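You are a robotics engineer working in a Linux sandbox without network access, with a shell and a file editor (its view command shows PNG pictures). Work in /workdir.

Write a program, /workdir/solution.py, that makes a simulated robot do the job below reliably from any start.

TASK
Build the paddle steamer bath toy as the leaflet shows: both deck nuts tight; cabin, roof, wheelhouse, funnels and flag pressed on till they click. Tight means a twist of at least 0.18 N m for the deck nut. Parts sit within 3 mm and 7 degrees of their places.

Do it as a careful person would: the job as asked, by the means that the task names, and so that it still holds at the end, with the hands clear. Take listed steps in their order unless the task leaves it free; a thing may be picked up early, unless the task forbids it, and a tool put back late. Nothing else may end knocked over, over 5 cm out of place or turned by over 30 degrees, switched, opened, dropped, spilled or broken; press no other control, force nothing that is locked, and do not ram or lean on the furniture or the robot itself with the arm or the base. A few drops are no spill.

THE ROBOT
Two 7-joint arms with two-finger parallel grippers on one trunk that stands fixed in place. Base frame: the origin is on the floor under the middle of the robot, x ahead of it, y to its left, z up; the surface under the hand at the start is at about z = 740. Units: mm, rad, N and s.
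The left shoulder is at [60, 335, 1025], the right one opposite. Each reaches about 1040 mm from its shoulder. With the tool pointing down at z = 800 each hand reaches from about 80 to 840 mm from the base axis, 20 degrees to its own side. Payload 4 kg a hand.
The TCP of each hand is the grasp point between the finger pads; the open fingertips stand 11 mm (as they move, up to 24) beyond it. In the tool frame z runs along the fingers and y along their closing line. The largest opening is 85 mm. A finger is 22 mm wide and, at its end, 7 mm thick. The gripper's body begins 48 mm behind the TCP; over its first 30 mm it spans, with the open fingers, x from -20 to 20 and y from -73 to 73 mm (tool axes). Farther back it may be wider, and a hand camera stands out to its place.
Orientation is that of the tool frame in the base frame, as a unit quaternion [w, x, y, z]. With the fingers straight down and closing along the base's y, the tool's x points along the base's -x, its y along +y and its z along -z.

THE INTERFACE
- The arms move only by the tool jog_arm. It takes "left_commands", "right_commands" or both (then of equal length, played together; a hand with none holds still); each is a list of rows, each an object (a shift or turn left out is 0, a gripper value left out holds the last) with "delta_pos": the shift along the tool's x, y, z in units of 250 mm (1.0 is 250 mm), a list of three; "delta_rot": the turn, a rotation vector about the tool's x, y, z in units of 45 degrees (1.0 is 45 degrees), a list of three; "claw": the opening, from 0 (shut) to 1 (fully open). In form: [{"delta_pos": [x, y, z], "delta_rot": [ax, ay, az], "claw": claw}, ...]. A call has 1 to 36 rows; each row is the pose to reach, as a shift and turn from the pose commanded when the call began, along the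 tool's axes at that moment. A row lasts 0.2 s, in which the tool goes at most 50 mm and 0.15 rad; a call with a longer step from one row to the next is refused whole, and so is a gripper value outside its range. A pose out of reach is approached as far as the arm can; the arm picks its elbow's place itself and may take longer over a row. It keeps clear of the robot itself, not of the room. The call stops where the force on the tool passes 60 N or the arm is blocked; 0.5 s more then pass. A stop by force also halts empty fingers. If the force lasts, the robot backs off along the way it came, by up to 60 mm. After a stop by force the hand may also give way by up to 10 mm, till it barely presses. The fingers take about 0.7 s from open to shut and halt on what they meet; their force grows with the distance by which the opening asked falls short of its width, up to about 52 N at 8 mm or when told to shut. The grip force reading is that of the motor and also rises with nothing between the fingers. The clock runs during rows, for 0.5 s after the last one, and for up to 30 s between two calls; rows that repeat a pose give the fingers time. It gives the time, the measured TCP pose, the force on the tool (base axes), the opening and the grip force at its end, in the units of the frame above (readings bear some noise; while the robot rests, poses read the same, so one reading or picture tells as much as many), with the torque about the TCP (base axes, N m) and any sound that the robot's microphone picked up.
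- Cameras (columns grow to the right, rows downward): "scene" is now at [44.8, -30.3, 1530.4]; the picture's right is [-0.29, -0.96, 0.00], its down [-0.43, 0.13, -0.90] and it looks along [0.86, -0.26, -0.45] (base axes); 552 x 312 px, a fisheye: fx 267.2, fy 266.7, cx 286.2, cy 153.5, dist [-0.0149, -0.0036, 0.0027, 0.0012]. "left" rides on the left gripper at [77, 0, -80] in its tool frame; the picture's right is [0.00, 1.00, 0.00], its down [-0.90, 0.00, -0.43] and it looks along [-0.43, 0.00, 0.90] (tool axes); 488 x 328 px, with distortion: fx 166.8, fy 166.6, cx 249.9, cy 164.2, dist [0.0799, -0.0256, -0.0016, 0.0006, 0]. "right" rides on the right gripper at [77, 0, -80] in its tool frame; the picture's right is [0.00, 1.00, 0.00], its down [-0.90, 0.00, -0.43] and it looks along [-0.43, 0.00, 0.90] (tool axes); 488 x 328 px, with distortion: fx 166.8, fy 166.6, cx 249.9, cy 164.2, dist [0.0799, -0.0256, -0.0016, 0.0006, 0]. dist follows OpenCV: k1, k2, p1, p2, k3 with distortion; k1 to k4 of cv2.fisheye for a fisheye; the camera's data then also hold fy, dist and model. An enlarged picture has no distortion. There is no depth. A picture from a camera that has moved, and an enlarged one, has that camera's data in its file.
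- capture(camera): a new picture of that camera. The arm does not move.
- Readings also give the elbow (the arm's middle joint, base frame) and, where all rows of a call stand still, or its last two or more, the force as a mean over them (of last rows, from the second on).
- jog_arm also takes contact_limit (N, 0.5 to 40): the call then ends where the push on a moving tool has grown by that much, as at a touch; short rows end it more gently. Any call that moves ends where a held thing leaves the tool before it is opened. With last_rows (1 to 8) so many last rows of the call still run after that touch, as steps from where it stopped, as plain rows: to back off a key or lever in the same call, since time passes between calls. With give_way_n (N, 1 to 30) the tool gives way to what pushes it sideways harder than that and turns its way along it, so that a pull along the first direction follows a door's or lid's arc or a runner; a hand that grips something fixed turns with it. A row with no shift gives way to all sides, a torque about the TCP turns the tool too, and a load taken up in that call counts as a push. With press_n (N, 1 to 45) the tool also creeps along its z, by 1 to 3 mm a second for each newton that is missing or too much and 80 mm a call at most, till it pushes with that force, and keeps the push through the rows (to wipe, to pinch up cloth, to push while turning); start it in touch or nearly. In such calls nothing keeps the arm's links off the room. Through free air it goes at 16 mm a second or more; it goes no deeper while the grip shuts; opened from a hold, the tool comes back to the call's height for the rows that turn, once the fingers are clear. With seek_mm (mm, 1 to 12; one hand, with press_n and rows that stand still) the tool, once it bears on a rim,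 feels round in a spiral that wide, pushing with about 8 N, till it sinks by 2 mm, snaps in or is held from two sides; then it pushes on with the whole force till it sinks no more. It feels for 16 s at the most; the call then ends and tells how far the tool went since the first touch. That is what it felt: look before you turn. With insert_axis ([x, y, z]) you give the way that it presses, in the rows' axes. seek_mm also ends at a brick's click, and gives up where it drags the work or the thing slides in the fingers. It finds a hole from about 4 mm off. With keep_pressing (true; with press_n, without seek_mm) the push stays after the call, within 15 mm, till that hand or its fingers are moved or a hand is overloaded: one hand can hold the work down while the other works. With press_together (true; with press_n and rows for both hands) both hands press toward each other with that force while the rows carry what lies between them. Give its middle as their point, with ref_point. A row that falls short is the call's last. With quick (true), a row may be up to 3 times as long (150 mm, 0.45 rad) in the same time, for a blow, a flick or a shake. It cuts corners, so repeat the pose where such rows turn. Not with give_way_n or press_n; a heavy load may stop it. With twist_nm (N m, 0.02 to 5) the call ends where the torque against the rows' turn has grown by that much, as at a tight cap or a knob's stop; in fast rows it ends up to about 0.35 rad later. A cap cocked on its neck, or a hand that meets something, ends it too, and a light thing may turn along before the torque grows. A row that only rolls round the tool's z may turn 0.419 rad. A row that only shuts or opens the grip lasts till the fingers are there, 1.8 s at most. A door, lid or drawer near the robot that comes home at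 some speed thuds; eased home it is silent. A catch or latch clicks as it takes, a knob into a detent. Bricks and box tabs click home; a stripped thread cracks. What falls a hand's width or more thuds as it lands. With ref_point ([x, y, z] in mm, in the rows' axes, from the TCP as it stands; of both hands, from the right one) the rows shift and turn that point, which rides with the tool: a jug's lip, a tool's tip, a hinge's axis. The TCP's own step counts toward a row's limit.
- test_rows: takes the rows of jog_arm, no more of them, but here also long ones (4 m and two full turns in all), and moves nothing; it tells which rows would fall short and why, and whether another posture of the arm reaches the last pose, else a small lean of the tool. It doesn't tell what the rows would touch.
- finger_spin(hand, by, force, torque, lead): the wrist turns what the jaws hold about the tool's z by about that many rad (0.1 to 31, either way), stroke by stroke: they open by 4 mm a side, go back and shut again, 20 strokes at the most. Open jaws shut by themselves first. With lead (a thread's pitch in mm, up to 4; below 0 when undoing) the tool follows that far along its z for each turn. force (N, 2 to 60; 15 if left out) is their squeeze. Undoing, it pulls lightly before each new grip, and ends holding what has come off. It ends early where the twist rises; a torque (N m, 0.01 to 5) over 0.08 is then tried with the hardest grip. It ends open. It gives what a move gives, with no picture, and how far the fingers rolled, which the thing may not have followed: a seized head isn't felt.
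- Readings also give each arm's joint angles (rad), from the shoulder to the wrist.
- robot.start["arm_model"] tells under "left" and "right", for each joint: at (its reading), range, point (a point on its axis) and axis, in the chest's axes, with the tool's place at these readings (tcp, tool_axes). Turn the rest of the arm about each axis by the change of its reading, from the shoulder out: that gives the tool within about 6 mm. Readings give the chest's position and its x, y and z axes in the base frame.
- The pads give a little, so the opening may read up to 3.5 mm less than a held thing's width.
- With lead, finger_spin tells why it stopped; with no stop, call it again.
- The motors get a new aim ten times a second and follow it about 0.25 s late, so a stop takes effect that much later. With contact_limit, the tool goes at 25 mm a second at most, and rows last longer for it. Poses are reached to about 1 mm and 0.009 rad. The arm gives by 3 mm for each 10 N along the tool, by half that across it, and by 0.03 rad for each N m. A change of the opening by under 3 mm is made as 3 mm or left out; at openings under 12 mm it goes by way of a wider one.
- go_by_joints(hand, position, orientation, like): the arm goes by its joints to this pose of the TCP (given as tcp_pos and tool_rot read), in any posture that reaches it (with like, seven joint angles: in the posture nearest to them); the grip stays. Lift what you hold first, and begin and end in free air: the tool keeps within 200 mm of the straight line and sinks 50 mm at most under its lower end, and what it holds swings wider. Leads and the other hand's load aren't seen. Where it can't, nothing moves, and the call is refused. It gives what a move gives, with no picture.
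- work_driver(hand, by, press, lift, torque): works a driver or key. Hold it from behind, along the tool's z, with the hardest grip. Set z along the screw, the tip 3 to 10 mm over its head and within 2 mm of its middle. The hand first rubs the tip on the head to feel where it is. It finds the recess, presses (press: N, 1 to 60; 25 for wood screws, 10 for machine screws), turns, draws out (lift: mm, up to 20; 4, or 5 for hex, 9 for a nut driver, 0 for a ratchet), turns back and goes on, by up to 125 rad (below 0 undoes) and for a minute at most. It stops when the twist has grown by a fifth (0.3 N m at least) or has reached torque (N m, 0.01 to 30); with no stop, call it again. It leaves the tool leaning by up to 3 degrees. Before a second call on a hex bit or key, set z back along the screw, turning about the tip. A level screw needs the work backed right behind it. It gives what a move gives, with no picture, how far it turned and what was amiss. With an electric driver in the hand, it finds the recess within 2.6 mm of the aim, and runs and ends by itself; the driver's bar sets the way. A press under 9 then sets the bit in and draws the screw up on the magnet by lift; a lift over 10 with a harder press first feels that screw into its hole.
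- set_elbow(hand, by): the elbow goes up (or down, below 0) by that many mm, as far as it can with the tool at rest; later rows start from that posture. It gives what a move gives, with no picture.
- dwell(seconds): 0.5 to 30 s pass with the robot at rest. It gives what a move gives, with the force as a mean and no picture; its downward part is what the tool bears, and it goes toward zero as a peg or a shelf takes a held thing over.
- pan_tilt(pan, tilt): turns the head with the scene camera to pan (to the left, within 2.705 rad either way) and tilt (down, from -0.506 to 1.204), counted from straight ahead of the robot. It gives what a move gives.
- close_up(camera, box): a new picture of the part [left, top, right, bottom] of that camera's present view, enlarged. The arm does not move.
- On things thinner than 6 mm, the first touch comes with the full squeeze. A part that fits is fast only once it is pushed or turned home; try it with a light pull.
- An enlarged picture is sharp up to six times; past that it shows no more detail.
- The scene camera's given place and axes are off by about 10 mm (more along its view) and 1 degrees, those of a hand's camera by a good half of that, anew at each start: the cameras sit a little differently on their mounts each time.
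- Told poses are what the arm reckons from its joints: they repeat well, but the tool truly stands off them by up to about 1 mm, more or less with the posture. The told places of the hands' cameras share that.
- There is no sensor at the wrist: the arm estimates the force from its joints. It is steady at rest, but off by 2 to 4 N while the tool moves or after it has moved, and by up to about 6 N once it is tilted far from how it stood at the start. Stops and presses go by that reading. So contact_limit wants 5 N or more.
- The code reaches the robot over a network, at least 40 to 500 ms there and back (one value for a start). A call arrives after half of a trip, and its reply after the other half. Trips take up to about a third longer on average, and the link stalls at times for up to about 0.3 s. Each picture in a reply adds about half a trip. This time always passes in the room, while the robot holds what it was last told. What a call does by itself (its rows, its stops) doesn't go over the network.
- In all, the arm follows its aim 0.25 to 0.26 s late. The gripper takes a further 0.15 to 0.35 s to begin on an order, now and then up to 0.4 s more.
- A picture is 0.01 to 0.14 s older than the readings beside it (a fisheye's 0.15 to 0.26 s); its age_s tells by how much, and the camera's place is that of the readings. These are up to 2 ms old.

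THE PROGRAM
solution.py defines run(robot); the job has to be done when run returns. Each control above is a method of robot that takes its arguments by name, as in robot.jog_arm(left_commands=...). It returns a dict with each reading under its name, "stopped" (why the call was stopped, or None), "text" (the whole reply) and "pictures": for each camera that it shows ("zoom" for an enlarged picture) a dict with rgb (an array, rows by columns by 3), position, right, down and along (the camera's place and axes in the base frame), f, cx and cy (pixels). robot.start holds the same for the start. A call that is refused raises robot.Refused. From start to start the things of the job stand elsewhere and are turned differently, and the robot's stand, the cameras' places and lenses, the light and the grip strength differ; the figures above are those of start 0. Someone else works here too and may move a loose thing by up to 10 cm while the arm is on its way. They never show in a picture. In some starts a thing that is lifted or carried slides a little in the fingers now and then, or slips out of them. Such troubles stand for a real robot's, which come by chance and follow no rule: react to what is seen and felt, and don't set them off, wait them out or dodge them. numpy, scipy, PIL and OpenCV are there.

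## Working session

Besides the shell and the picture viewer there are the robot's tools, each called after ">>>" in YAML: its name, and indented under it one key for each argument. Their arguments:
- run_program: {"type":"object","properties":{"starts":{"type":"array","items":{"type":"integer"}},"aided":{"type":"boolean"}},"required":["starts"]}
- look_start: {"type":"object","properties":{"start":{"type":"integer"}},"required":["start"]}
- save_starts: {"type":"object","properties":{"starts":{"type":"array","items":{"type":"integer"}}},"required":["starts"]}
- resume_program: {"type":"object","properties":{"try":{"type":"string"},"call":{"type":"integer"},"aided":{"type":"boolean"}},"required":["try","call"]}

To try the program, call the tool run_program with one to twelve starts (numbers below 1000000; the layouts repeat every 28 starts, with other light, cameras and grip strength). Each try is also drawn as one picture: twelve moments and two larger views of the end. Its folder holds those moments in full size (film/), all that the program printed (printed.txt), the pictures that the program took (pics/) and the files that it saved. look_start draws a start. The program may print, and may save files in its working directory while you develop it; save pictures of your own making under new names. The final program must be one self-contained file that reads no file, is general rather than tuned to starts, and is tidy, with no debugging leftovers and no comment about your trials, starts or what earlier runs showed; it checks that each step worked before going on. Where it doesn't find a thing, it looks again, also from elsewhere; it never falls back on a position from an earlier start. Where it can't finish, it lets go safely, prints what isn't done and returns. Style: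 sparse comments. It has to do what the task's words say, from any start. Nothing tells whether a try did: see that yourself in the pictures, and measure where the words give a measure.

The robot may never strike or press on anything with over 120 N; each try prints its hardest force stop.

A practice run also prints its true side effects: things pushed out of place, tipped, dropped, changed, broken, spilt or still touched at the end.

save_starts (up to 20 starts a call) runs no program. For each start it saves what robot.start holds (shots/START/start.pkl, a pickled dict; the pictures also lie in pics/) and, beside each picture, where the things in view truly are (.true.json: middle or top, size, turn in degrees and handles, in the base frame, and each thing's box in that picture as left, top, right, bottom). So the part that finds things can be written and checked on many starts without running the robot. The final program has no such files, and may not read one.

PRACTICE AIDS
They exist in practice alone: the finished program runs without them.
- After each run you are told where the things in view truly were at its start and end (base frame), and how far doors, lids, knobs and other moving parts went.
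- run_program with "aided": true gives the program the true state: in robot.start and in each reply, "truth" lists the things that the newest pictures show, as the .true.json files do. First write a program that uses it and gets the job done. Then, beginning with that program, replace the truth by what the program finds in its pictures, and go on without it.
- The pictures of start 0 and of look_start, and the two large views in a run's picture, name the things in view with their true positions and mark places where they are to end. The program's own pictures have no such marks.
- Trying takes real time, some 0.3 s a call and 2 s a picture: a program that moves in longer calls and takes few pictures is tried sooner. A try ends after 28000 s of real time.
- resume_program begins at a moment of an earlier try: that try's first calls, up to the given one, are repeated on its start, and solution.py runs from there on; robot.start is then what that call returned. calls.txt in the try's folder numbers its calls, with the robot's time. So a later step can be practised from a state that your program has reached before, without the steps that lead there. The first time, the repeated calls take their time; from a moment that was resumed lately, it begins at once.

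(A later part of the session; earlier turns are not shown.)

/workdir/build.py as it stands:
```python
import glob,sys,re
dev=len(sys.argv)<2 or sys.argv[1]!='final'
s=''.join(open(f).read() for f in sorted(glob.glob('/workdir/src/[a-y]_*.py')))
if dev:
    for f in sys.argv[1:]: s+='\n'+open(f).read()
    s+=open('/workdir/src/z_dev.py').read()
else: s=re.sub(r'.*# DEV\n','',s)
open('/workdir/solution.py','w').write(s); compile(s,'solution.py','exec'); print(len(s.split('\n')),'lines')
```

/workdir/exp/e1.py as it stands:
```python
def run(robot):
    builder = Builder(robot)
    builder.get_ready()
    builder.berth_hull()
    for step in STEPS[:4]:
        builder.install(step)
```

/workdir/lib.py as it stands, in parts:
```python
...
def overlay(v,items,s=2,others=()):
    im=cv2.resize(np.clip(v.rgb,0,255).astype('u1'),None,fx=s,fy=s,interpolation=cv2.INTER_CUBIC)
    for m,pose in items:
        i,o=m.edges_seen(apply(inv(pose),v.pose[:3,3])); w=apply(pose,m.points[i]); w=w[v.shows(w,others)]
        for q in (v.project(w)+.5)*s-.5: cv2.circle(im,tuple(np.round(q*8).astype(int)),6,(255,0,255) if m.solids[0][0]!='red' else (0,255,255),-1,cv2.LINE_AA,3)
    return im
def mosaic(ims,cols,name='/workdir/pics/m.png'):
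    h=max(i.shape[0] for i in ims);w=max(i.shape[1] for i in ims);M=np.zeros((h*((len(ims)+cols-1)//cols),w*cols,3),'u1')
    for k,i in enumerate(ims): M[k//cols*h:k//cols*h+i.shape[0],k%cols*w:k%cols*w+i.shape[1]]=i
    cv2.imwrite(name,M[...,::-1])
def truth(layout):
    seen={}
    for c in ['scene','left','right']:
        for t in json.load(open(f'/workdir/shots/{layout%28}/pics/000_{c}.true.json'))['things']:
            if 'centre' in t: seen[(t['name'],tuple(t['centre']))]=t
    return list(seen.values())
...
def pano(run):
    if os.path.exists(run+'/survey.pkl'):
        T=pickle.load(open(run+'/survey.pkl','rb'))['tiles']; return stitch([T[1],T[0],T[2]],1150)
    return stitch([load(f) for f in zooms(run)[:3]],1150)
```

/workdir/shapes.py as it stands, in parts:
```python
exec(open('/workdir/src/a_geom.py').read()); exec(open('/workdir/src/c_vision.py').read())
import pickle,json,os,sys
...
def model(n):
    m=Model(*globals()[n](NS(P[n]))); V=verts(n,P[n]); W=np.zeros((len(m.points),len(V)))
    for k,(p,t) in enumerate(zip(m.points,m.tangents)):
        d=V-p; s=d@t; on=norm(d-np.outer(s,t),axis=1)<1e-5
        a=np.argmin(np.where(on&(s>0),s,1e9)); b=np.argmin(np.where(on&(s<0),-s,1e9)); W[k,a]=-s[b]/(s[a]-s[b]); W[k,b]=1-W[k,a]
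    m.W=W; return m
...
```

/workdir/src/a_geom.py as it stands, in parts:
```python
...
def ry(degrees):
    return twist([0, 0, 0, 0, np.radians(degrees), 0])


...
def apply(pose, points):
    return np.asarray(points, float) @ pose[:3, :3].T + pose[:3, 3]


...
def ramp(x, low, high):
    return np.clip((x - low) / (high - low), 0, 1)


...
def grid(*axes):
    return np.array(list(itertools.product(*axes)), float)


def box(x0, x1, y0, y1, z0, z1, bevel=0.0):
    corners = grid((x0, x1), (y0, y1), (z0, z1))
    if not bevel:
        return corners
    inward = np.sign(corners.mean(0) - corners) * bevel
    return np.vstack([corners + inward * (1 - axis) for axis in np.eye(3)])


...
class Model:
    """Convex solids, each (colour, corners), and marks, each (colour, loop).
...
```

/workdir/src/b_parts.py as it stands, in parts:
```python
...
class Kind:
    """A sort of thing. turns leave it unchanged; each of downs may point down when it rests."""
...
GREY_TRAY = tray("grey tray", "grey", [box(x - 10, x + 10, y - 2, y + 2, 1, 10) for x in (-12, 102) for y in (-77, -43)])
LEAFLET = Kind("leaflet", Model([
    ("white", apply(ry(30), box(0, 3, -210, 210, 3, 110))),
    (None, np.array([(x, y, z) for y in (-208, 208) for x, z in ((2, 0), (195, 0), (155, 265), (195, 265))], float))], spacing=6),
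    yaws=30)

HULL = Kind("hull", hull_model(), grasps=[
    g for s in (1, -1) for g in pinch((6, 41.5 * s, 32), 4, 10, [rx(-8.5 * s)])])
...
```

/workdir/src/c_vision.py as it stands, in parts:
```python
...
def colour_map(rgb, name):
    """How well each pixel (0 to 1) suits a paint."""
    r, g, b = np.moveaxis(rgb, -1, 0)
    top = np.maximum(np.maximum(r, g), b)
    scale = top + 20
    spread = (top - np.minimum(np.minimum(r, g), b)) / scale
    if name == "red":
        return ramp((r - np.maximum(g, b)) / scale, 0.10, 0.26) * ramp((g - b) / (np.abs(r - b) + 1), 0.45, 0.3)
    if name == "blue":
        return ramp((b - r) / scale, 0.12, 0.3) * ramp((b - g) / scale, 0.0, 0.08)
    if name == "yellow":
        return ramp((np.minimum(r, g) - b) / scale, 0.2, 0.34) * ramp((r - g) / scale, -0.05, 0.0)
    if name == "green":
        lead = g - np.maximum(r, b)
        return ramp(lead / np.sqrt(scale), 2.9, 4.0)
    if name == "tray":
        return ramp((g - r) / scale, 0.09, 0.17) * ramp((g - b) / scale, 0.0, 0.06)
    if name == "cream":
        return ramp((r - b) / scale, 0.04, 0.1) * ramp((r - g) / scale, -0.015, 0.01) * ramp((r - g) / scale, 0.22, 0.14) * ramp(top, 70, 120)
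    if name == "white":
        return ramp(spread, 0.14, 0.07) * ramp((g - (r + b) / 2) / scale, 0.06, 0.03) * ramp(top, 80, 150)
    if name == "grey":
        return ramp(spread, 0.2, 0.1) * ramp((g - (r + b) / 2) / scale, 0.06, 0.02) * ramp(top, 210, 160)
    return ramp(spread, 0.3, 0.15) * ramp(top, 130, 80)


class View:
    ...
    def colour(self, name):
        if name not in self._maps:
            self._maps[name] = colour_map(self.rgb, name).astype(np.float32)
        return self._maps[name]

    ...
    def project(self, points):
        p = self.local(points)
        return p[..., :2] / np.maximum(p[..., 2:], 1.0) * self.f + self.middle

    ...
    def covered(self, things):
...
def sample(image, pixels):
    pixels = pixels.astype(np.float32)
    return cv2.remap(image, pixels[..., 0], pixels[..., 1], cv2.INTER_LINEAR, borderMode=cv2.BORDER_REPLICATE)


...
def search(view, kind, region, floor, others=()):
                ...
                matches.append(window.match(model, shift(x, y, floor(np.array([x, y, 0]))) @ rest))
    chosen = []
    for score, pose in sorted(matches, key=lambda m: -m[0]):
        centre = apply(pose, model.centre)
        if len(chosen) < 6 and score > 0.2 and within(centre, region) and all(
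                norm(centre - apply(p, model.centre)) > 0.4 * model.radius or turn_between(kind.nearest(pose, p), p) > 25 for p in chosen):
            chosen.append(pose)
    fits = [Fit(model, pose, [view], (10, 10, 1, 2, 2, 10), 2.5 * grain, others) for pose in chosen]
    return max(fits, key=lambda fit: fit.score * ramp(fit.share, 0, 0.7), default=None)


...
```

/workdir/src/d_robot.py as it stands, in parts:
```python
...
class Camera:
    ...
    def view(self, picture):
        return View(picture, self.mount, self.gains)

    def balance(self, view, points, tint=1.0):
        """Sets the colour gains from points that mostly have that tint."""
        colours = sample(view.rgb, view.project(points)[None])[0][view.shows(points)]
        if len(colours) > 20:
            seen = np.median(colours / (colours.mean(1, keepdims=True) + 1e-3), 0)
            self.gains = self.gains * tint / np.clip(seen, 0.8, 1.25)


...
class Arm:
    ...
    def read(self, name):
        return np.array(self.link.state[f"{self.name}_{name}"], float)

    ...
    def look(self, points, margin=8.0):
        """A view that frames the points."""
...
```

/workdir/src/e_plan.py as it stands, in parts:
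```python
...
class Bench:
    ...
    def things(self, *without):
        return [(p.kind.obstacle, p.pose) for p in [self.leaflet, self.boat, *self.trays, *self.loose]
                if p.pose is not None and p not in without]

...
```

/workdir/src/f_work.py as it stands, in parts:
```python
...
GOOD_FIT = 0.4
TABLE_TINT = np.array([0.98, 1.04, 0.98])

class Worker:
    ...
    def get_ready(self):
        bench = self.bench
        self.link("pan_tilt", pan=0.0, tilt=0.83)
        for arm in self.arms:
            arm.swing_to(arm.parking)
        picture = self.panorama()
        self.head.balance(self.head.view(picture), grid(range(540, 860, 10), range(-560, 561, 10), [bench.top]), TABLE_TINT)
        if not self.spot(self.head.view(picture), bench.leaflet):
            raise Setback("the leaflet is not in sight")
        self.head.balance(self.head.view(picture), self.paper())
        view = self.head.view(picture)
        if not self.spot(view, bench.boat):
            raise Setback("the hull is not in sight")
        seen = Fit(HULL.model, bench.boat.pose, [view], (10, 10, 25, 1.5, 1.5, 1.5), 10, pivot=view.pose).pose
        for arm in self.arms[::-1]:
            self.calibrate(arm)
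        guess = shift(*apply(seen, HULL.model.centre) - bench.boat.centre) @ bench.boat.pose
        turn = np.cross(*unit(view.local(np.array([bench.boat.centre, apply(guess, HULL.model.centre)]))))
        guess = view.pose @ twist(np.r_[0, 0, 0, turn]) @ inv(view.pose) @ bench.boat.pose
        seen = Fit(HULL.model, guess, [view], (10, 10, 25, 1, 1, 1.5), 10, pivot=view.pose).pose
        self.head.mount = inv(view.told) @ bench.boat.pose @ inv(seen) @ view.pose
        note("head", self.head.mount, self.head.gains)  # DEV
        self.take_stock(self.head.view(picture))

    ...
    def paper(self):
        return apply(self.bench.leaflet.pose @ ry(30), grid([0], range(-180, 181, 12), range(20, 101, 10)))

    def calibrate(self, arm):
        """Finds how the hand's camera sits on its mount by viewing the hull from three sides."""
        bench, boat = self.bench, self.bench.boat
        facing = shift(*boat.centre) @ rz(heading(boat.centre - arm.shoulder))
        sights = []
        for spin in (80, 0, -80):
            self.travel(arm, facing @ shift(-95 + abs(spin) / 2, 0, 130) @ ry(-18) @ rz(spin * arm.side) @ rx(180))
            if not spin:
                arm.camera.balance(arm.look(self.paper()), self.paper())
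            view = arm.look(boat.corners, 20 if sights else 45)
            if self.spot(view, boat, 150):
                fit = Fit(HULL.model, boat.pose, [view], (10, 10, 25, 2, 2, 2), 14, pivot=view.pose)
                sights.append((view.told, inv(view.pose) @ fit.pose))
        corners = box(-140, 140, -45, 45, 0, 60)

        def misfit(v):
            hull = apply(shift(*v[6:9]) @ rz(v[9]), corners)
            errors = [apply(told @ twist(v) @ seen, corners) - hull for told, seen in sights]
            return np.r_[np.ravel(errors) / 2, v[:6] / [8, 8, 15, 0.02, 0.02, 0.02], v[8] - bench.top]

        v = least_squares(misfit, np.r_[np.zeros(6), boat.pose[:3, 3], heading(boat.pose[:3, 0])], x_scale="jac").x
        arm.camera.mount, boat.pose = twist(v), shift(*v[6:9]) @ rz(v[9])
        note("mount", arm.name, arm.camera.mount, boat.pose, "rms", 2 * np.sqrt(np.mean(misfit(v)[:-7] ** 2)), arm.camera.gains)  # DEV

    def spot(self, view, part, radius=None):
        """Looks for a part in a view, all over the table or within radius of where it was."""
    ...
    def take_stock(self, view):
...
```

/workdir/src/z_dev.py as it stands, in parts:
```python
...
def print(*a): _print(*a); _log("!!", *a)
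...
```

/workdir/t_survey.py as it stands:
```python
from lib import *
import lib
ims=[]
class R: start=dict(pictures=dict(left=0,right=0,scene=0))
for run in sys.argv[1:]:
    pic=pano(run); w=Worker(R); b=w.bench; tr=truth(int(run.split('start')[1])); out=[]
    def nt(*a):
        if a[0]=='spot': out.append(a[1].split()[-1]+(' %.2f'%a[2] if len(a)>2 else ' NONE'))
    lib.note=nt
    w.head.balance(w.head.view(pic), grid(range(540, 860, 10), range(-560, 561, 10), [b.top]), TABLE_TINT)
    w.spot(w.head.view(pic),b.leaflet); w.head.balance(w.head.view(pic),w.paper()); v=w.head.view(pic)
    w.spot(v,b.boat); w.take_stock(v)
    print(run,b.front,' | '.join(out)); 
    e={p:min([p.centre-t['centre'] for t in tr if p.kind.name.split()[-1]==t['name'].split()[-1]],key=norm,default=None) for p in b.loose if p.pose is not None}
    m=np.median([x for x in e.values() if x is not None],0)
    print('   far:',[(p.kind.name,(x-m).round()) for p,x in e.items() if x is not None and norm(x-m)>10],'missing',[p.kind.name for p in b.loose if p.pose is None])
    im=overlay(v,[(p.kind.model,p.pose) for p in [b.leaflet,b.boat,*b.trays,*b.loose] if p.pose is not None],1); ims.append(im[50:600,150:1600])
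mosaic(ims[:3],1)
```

View /workdir/pics/m.png

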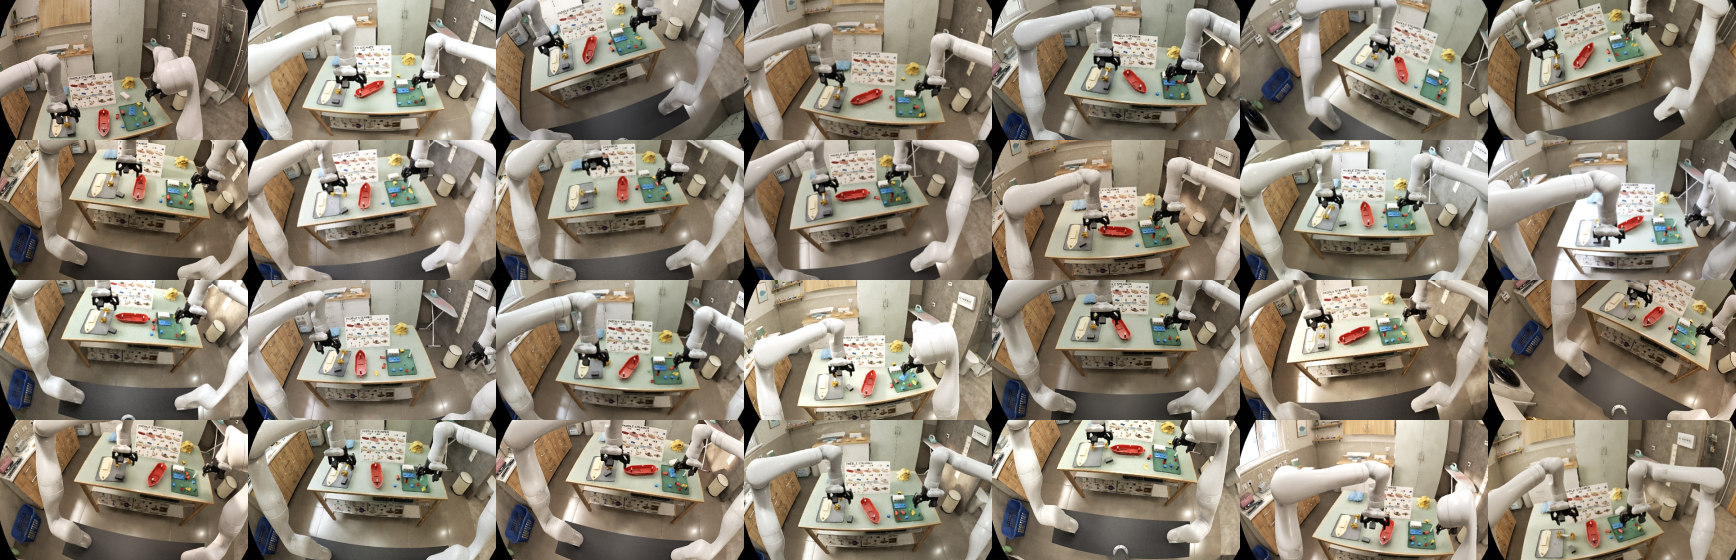

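```bash
cd /workdir && python3 - <<'EOF'
p='src/b_parts.py'; s=open(p).read()
a=s.index('LEAFLET = Kind'); b=s.index('HULL = Kind')
s=s[:a]+'''LEAFLET = Kind("leaflet", Model([("white", apply(ry(30), box(0, 3, -210, 210, 3, 95)))], spacing=6), yaws=30, obstacle=Model(
    [(None, np.vstack([box(2, 195, -208, 208, 0, 1), box(155, 195, -208, 208, 264, 265)]))], spacing=6))

'''+s[b:]
open(p,'w').write(s)
EOF
python3 t_survey.py runs/012_start3? runs/011_start3[2346] runs/011_start5?
```

```text
runs/012_start35 506.0 leaflet 0.54 | hull 0.65 | leaflet 0.55 | tray 0.64 | tray 0.73 | deck 0.65 | axle 0.77 | cabin 0.46 | roof 1.00 | mast 0.42 | block 0.65 | rudder 0.53 | funnel 0.70 | funnel 0.68 | wheelhouse 0.90 | flag 0.54 | nut 1.00 | nut 1.00 | basket 0.74
   far: [('deck', array([-0., 17., -0.])), ('paddle wheel axle', array([-1., 12.,  1.])), ('mast', array([337., 722., -47.])), ('flag', array([  6., -11.,   6.]))] missing []
runs/012_start38 480.0 leaflet 0.80 | hull 0.73 | leaflet 0.84 | tray 0.67 | tray 0.49 | deck 0.18 | axle 0.69 | cabin 0.60 | roof 0.84 | mast 0.69 | block 0.66 | rudder 0.91 | funnel 0.79 | funnel 0.73 | wheelhouse 0.86 | flag 0.63 | nut 1.00 | nut 0.91 | basket 0.76
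   far: [] missing ['deck']
runs/011_start32 510.0 leaflet 0.61 | hull 0.80 | leaflet 0.61 | tray 0.63 | tray 0.79 | deck 0.35 | axle 0.80 | cabin 0.48 | roof 0.94 | mast 0.76 | block 0.80 | rudder 0.78 | funnel 0.83 | funnel 0.78 | wheelhouse 0.65 | flag 0.62 | nut 1.00 | nut 1.00 | basket 0.68
   far: [('cabin', array([ 8., -4., -4.])), ('ballast block', array([ 3., 10., -0.]))] missing ['deck']
runs/011_start33 502.0 leaflet 0.58 | hull 0.79 | leaflet 0.58 | tray 0.74 | tray 0.69 | deck 0.77 | axle 0.79 | cabin 0.55 | roof 0.89 | mast 0.49 | block 0.79 | rudder 0.94 | funnel 0.76 | funnel 0.69 | wheelhouse 0.93 | flag 0.52 | nut 1.00 | nut 0.97 | basket 0.73
   far: [('mast', array([ 193., -309.,  -47.]))] missing []
runs/011_start34 502.0 leaflet 0.63 | hull 0.85 | leaflet 0.63 | tray 0.62 | tray 0.63 | deck 0.34 | axle 0.81 | cabin 0.53 | roof 0.96 | mast 0.49 | block 0.67 | rudder 0.94 | funnel 0.71 | funnel 0.69 | wheelhouse 0.91 | flag 0.60 | nut 1.00 | nut 1.00 | basket 0.76
   far: [('paddle wheel axle', array([-10.,   5.,  -1.])), ('mast', array([ 175., -242.,  -47.])), ('ballast block', array([-11.,   4.,  -0.]))] missing ['deck']
runs/011_start36 486.0 leaflet 0.64 | hull 0.70 | leaflet 0.64 | tray 0.91 | tray 0.86 | deck 0.52 | axle 0.67 | cabin 0.51 | roof 0.91 | mast 0.47 | block 0.71 | rudder 0.95 | funnel 0.79 | funnel 0.67 | wheelhouse 0.95 | flag 0.60 | nut 1.00 | nut 1.00 | basket 0.77
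   far: [('mast', array([ 156., -243.,  -47.]))] missing []
runs/011_start56 476.0 leaflet 0.76 | hull 0.44 | leaflet 0.76 | tray 0.67 | tray 0.65 | deck 0.33 | axle 0.54 | cabin 0.42 | roof 0.91 | mast 0.48 | block 0.39 | rudder 0.73 | funnel 0.79 | funnel 0.62 | wheelhouse 0.87 | flag 0.46 | nut 0.99 | nut 0.97 | basket 0.73
   far: [('paddle wheel axle', array([ -1., -16.,  -0.])), ('cabin', array([-219.,  657.,    0.])), ('mast', array([ 47., -26., -43.]))] missing ['deck', 'ballast block']
runs/011_start57 496.0 leaflet 0.60 | hull 0.74 | leaflet 0.60 | tray 0.66 | tray 0.76 | deck 0.12 | axle 0.82 | cabin 0.55 | roof 1.00 | mast 0.78 | block 0.87 | rudder 0.53 | funnel 0.69 | funnel 0.68 | wheelhouse 0.93 | flag 0.52 | nut 1.00 | nut 1.00 | basket 0.79
   far: [('paddle wheel axle', array([13.,  8.,  1.])), ('ballast block', array([13., 12., -1.]))] missing ['deck']
runs/011_start58 470.0 leaflet 0.73 | hull 0.76 | leaflet 0.73 | tray 0.57 | tray 0.55 | deck 0.31 | axle 0.65 | cabin 0.48 | roof 0.83 | mast 0.64 | block 0.60 | rudder 0.73 | funnel 0.84 | funnel 0.78 | wheelhouse 0.87 | flag 0.57 | nut 1.00 | nut 1.00 | basket 0.71
   far: [('mast', array([ 45., -25., -42.]))] missing ['deck']
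runs/011_start59 488.0 leaflet 0.81 | hull 0.84 | leaflet 0.82 | tray 0.84 | tray 0.61 | deck 0.70 | axle 0.82 | cabin 0.55 | roof 0.96 | mast 0.49 | block 0.66 | rudder 0.97 | funnel 0.76 | funnel 0.65 | wheelhouse 0.93 | flag 0.56 | nut 1.00 | nut 1.00 | basket 0.68
   far: [('mast', array([ 192., -315.,  -47.]))] missing []
```

```bash
cd /workdir && cat > t1.py <<'EOF'
from lib import *
class R: start=dict(pictures=dict(left=0,right=0,scene=0))
ims=[]
for run in ['runs/012_start38','runs/011_start33','runs/011_start56']:
    pic=pano(run); w=Worker(R); b=w.bench
    w.head.balance(w.head.view(pic), grid(range(540, 860, 10), range(-560, 561, 10), [b.top]), TABLE_TINT)
    w.spot(w.head.view(pic),b.leaflet); w.head.balance(w.head.view(pic),w.paper()); v=w.head.view(pic)
    im=overlay(v,[(LEAFLET.model,b.leaflet.pose)],1)
    m=(np.dstack([v.colour('white'),v.colour('cream'),v.colour('grey')])*255).astype('u1')
    ims+=[cv2.resize(i[50:600,200:1550],None,fx=.7,fy=.7,interpolation=cv2.INTER_AREA) for i in (im,m)]
    for t in truth(int(run.split('start')[1])):
        if t['name'] in('deck',) or 'cabin' in t['name'] or 'ballast' in t['name']:
            q=v.project(np.array(t['centre'],float)).astype(int); print(run,t['name'],np.median(v.rgb[q[1]-8:q[1]+8,q[0]-8:q[0]+8],(0,1)))
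mosaic(ims,2)
EOF
python3 t1.py
```

```text
runs/012_start38 ballast block [104.1  106.37 109.19]
runs/012_start38 steamer cabin [186.96 191.6  193.47]
runs/012_start38 cabin roof [ 61.48 116.37 166.82]
runs/011_start33 ballast block [45.39 47.97 49.42]
runs/011_start33 steamer cabin [171.41 172.02 172.39]
runs/011_start33 cabin roof [ 71.13 135.44 205.44]
runs/011_start56 ballast block [121.8  122.34 121.38]
runs/011_start56 steamer cabin [189.45 193.29 196.28]
runs/011_start56 cabin roof [ 63.6  118.96 169.96]
```

View /workdir/pics/m.png

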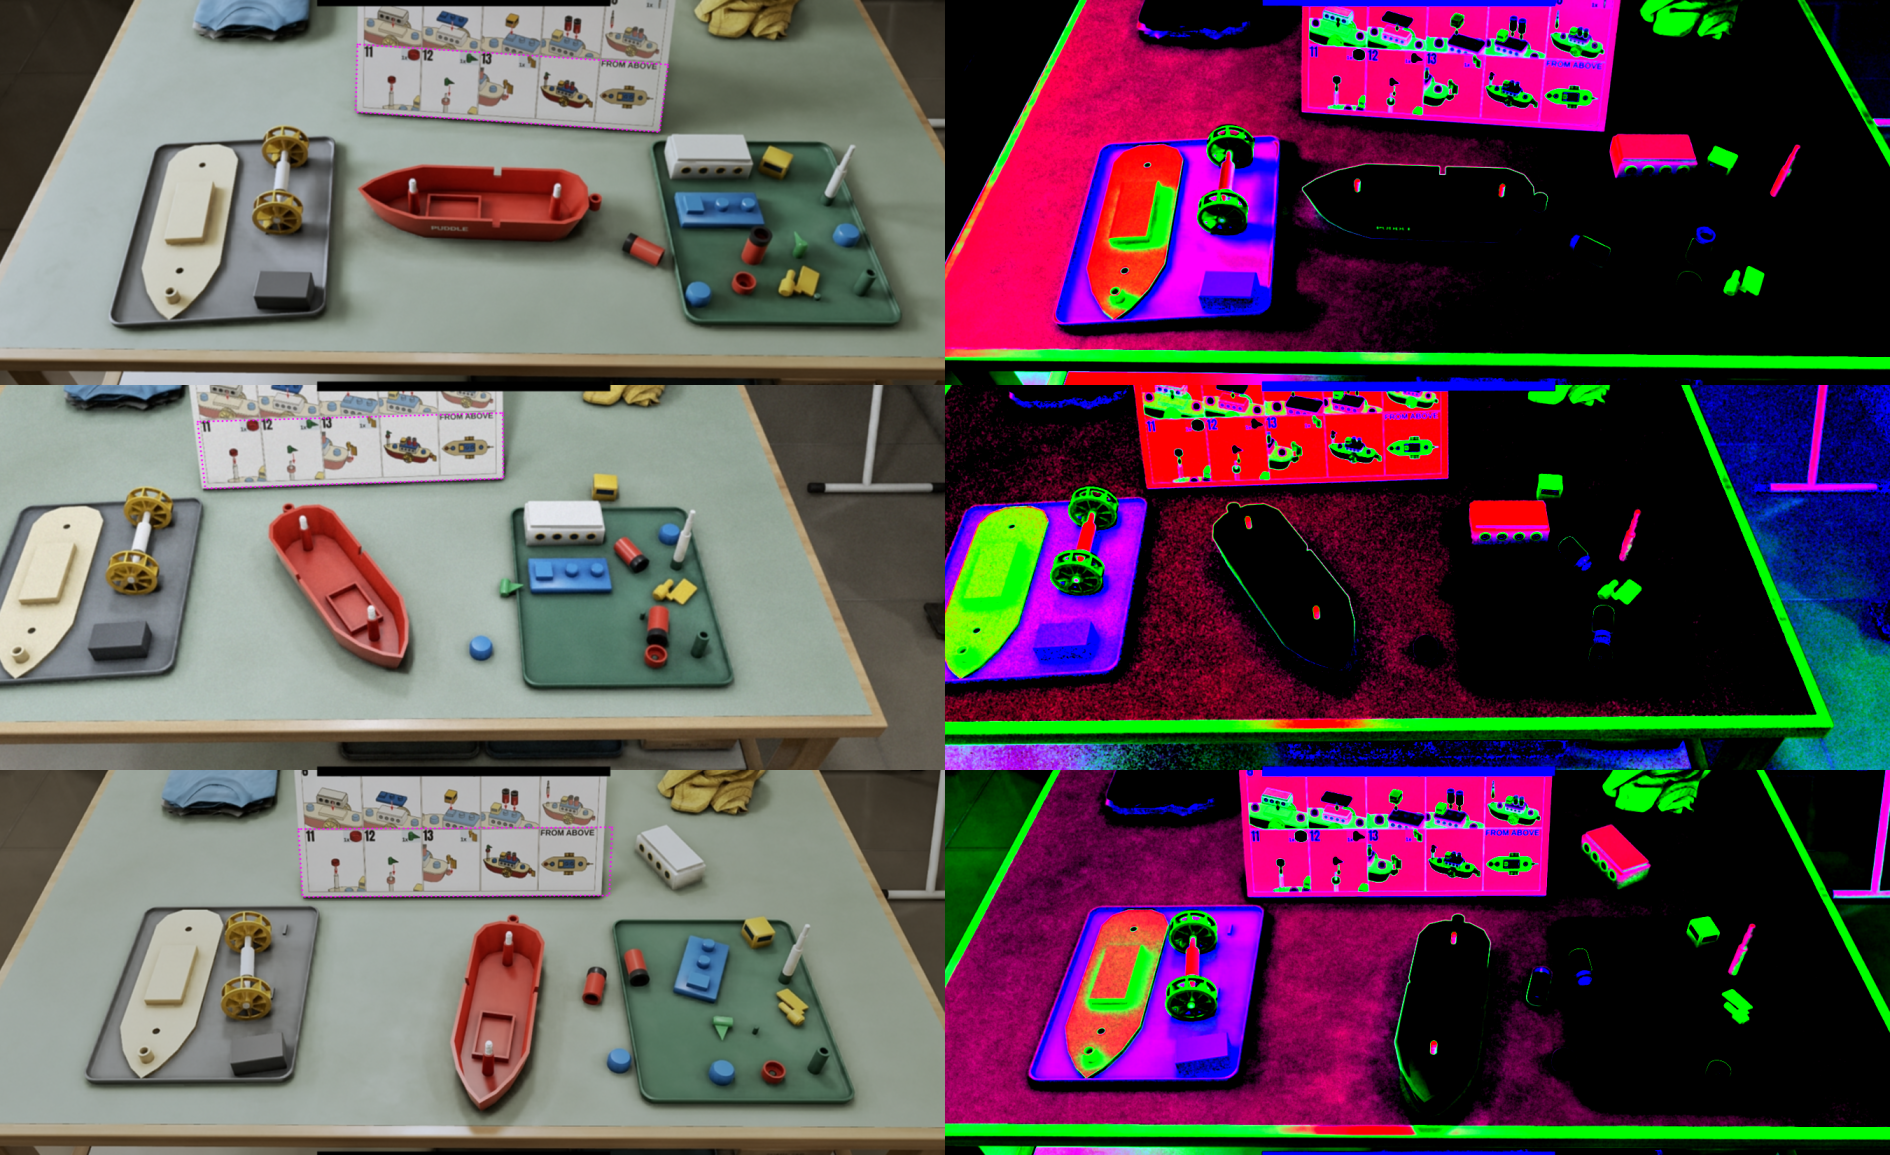

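```bash
cd /workdir && cat > t1.py <<'EOF'
from lib import *
class R: start=dict(pictures=dict(left=0,right=0,scene=0))
np.set_printoptions(precision=0)
for run in sorted(glob.glob('runs/01[12]_start*')):
    pic=pano(run); w=Worker(R); b=w.bench
    w.head.balance(w.head.view(pic), grid(range(540, 860, 10), range(-560, 561, 10), [b.top]), TABLE_TINT)
    w.spot(w.head.view(pic),b.leaflet); w.head.balance(w.head.view(pic),w.paper()); v=w.head.view(pic)
    def st(P):
        c=sample(v.rgb,v.project(P)[None])[0]; r,g,bl=c.T; s=c.max(1)+20
        return 'top%d w%s gr%s'%(np.median(c.max(1)),np.percentile((r-bl)/s*100,[20,50,80]).round().astype(int),np.percentile((g-r)/s*100,[20,50,80]).round().astype(int))
    out=['tab '+st(np.vstack([grid(range(820,860,5),range(-560,561,10),[740]),grid(range(540,860,10),[-150,160],[740])]))]
    for t in truth(int(run.split('start')[1])):
        if t['name'].split()[-1] in('deck','cabin'):
            out.append(t['name'].split()[-1]+' '+st(np.array(t['centre'])+[0,0,14]+grid(range(-12,13,2),range(-12,13,2),[0])))
    print(run[-2:],' | '.join(out))
EOF
python3 t1.py
```

```text
32 tab top224 w[-4  0  5] gr[-1  3  3] | deck top238 w[0 1 1] gr[2 3 3] | cabin top225 w[-6 -1  3] gr[-1  1  3]
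33 tab top167 w[-4 -2 13] gr[-4  6  9] | deck top207 w[10 17 29] gr[-8 -4 -2] | cabin top233 w[-3 -3  0] gr[0 1 1]
34 tab top199 w[-3 -2 -1] gr[5 6 7] | deck top231 w[ 7  8 10] gr[-1  0  0] | cabin top203 w[-4 -1  2] gr[0 1 2]
35 tab top181 w[-4 -2  7] gr[0 5 6] | deck top217 w[ 8  8 28] gr[-7 -1 -1] | cabin top184 w[-4  0  4] gr[-1  0  2]
36 tab top184 w[-2  0  2] gr[3 6 6] | deck top233 w[8 8 9] gr[-1 -1  0] | cabin top240 w[-5 -5 -4] gr[2 2 2]
37 tab top195 w[0 1 6] gr[2 4 4] | deck top215 w[7 8 8] gr[0 0 0] | cabin top231 w[-5 -5 -4] gr[3 3 4]
56 tab top160 w[0 1 3] gr[4 5 5] | deck top193 w[6 7 9] gr[-1  0  0] | cabin top196 w[-3 -3 -2] gr[2 2 3]
57 tab top196 w[-5 -4  4] gr[0 6 8] | deck top243 w[5 5 5] gr[-1  0  0] | cabin top239 w[-4 -3 -3] gr[1 1 2]
58 tab top174 w[0 2 5] gr[0 4 5] | deck top235 w[-2 -1 -1] gr[2 3 3] | cabin top175 w[-4  2  2] gr[3 5 5]
59 tab top189 w[-3 -2 -1] gr[5 6 7] | deck top227 w[ 9  9 10] gr[-2 -2 -2] | cabin top234 w[-3 -3 -3] gr[1 1 1]
35 tab top178 w[-4 -2  6] gr[0 6 7] | deck top214 w[ 8  8 29] gr[-8 -1 -1] | cabin top176 w[-4 -1  3] gr[0 1 2]
38 tab top164 w[-4  0  5] gr[4 6 7] | deck top207 w[5 5 5] gr[0 0 0] | cabin top193 w[-3 -3  2] gr[2 2 5]
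```

```bash
cd /workdir && python3 - <<'EOF'
p='src/f_work.py'; s=open(p).read()
s=s.replace('TABLE_TINT = np.array([0.98, 1.04, 0.98])','TABLE_TINT, PAPER_TINT = (1.0, 1.04, 0.96), (1.02, 1.0, 0.98)')
s=s.replace('self.head.view(picture), self.paper())','self.head.view(picture), self.paper(), PAPER_TINT)').replace('arm.look(self.paper()), self.paper())','arm.look(self.paper()), self.paper(), PAPER_TINT)')
open(p,'w').write(s)
p='src/d_robot.py'; s=open(p).read()
s=s.replace('tint=1.0','tint'); open(p,'w').write(s)
p='src/c_vision.py'; s=open(p).read()
s=s.replace('''ramp((r - b) / scale, 0.04, 0.1) * ramp((r - g) / scale, -0.015, 0.01)''','''ramp((r - b) / scale, 0.035, 0.075) * ramp((r - g) / scale, -0.015, 0.008)''')
s=s.replace('''ramp(spread, 0.14, 0.07) * ramp((g - (r + b) / 2) / scale, 0.06, 0.03) * ramp(top, 80, 150)''','''ramp(spread, 0.18, 0.08) * ramp((g - (r + b) / 2) / scale, 0.045, 0.02) * ramp(top, 80, 140)''')
s=s.replace('''    return max(fits, key=lambda fit: fit.score * ramp(fit.share, 0, 0.7), default=None)''','''    # Where two ways to rest look alike, the taller one is the safer guess.
    return max(fits, key=lambda fit: fit.score * ramp(fit.share, 0, 0.7) + apply(fit.pose, model.centre)[2] / 400, default=None)''')
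open(p,'w').write(s)
EOF
sed -i 's/w.paper())/w.paper(),PAPER_TINT)/' t_survey.py t1.py
python3 t_survey.py runs/012_start3? runs/011_start3[2346] runs/011_start5?; python3 build.py exp/e1.py
```

```text
runs/012_start35 508.0 leaflet 0.55 | hull 0.65 | leaflet 0.55 | tray 0.62 | tray 0.73 | deck 0.85 | axle 0.77 | cabin 0.94 | roof 1.00 | mast 0.50 | block 0.64 | rudder 0.88 | funnel 0.71 | funnel 0.67 | wheelhouse 0.91 | flag 0.52 | nut 1.00 | nut 1.00 | basket 0.75
   far: [('deck', array([ 0., 17., -0.])), ('paddle wheel axle', array([-0., 12.,  0.])), ('cabin', array([269., 553.,  27.])), ('mast', array([ 140., -281.,  -48.])), ('flag', array([ 7., -9.,  6.]))] missing []
runs/012_start38 482.0 leaflet 0.84 | hull 0.73 | leaflet 0.84 | tray 0.66 | tray 0.56 | deck 0.74 | axle 0.68 | cabin 0.60 | roof 0.85 | mast 0.39 | block 0.66 | rudder 0.91 | funnel 0.95 | funnel 0.79 | wheelhouse 0.86 | flag 0.65 | nut 1.00 | nut 0.91 | basket 0.76
   far: [('deck', array([ 9., -5., -0.]))] missing ['mast']
runs/011_start32 510.0 leaflet 0.60 | hull 0.79 | leaflet 0.60 | tray 0.63 | tray 0.73 | deck 0.54 | axle 0.80 | cabin 0.72 | roof 0.95 | mast 0.73 | block 0.78 | rudder 0.79 | funnel 0.83 | funnel 0.78 | wheelhouse 0.67 | flag 0.66 | nut 1.00 | nut 1.00 | basket 0.68
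   far: [('deck', array([ 7.,  8., -0.])), ('cabin', array([144., 129.,  -4.]))] missing []
runs/011_start33 504.0 leaflet 0.60 | hull 0.80 | leaflet 0.59 | tray 0.73 | tray 0.69 | deck 0.81 | axle 0.79 | cabin 0.53 | roof 0.90 | mast 0.50 | block 0.79 | rudder 0.94 | funnel 0.76 | funnel 0.69 | wheelhouse 0.93 | flag 0.55 | nut 1.00 | nut 0.97 | basket 0.73
   far: [('mast', array([ 152., -336.,  -47.]))] missing []
runs/011_start34 504.0 leaflet 0.64 | hull 0.85 | leaflet 0.64 | tray 0.62 | tray 0.64 | deck 0.72 | axle 0.79 | cabin 0.46 | roof 0.97 | mast 0.57 | block 0.67 | rudder 0.94 | funnel 0.71 | funnel 0.69 | wheelhouse 0.90 | flag 0.63 | nut 1.00 | nut 1.00 | basket 0.79
   far: [('mast', array([334., 623., -47.]))] missing []
runs/011_start36 486.0 leaflet 0.64 | hull 0.71 | leaflet 0.63 | tray 0.92 | tray 0.86 | deck 0.82 | axle 0.67 | cabin 0.48 | roof 0.93 | mast 0.46 | block 0.72 | rudder 0.95 | funnel 0.78 | funnel 0.67 | wheelhouse 0.96 | flag 0.61 | nut 1.00 | nut 1.00 | basket 0.79
   far: [('mast', array([ 204., -272.,  -47.]))] missing []
runs/011_start56 476.0 leaflet 0.76 | hull 0.43 | leaflet 0.76 | tray 0.66 | tray 0.65 | deck 0.68 | axle 0.54 | cabin 0.31 | roof 0.91 | mast 0.46 | block 0.40 | rudder 0.73 | funnel 0.78 | funnel 0.62 | wheelhouse 0.86 | flag 0.52 | nut 1.00 | nut 0.97 | basket 0.73
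   far: [('deck', array([  1., -17.,  -0.])), ('paddle wheel axle', array([ -3., -16.,  -0.])), ('mast', array([233., 123., -47.])), ('ballast block', array([211., -20.,   0.]))] missing ['cabin']
runs/011_start57 498.0 leaflet 0.60 | hull 0.73 | leaflet 0.60 | tray 0.66 | tray 0.78 | deck 0.77 | axle 0.82 | cabin 0.55 | roof 1.00 | mast 0.50 | block 0.90 | rudder 0.53 | funnel 0.69 | funnel 0.68 | wheelhouse 0.93 | flag 0.59 | nut 1.00 | nut 1.00 | basket 0.79
   far: [('deck', array([16., 12., -0.])), ('paddle wheel axle', array([12.,  8.,  1.])), ('mast', array([ 128., -310.,  -47.])), ('ballast block', array([12., 11., -1.]))] missing []
runs/011_start58 470.0 leaflet 0.72 | hull 0.78 | leaflet 0.73 | tray 0.54 | tray 0.47 | deck 0.48 | axle 0.65 | cabin 0.47 | roof 0.83 | mast 0.59 | block 0.56 | rudder 0.72 | funnel 0.83 | funnel 0.76 | wheelhouse 0.88 | flag 0.62 | nut 1.00 | nut 1.00 | basket 0.72
   far: [('mast', array([ 49., -28., -47.]))] missing []
runs/011_start59 488.0 leaflet 0.83 | hull 0.84 | leaflet 0.83 | tray 0.83 | tray 0.61 | deck 0.77 | axle 0.71 | cabin 0.53 | roof 0.96 | mast 0.49 | block 0.66 | rudder 0.94 | funnel 0.76 | funnel 0.65 | wheelhouse 0.93 | flag 0.60 | nut 1.00 | nut 1.00 | basket 0.69
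   far: [('mast', array([ 193., -315.,  -47.])), ('rudder', array([-11.,   6.,  18.]))] missing []
1392 lines
```

```bash
cd /workdir && cat > t1.py <<'EOF'
from lib import *
class R: start=dict(pictures=dict(left=0,right=0,scene=0))
ims=[]
for run in sys.argv[1:]:
    pic=pano(run); w=Worker(R); b=w.bench
    w.head.balance(w.head.view(pic), grid(range(540, 860, 10), range(-560, 561, 10), [b.top]), TABLE_TINT)
    w.spot(w.head.view(pic),b.leaflet); w.head.balance(w.head.view(pic),w.paper(),PAPER_TINT); v=w.head.view(pic)
    w.spot(v,b.boat); w.take_stock(v)
    im=overlay(v,[(p.kind.model,p.pose) for p in [b.leaflet,b.boat,*b.trays,*b.loose] if p.pose is not None],1)
    m=(np.dstack([v.colour('white'),v.colour('white'),v.covered(b.things())*.5])*255).astype('u1')
    ims+=[cv2.resize(i[50:600,100:1650],None,fx=.6,fy=.6,interpolation=cv2.INTER_AREA) for i in (im,m)]
mosaic(ims,2)
EOF
python3 t1.py runs/012_start35 runs/011_start32 runs/011_start56
```

```text
(no output)
```

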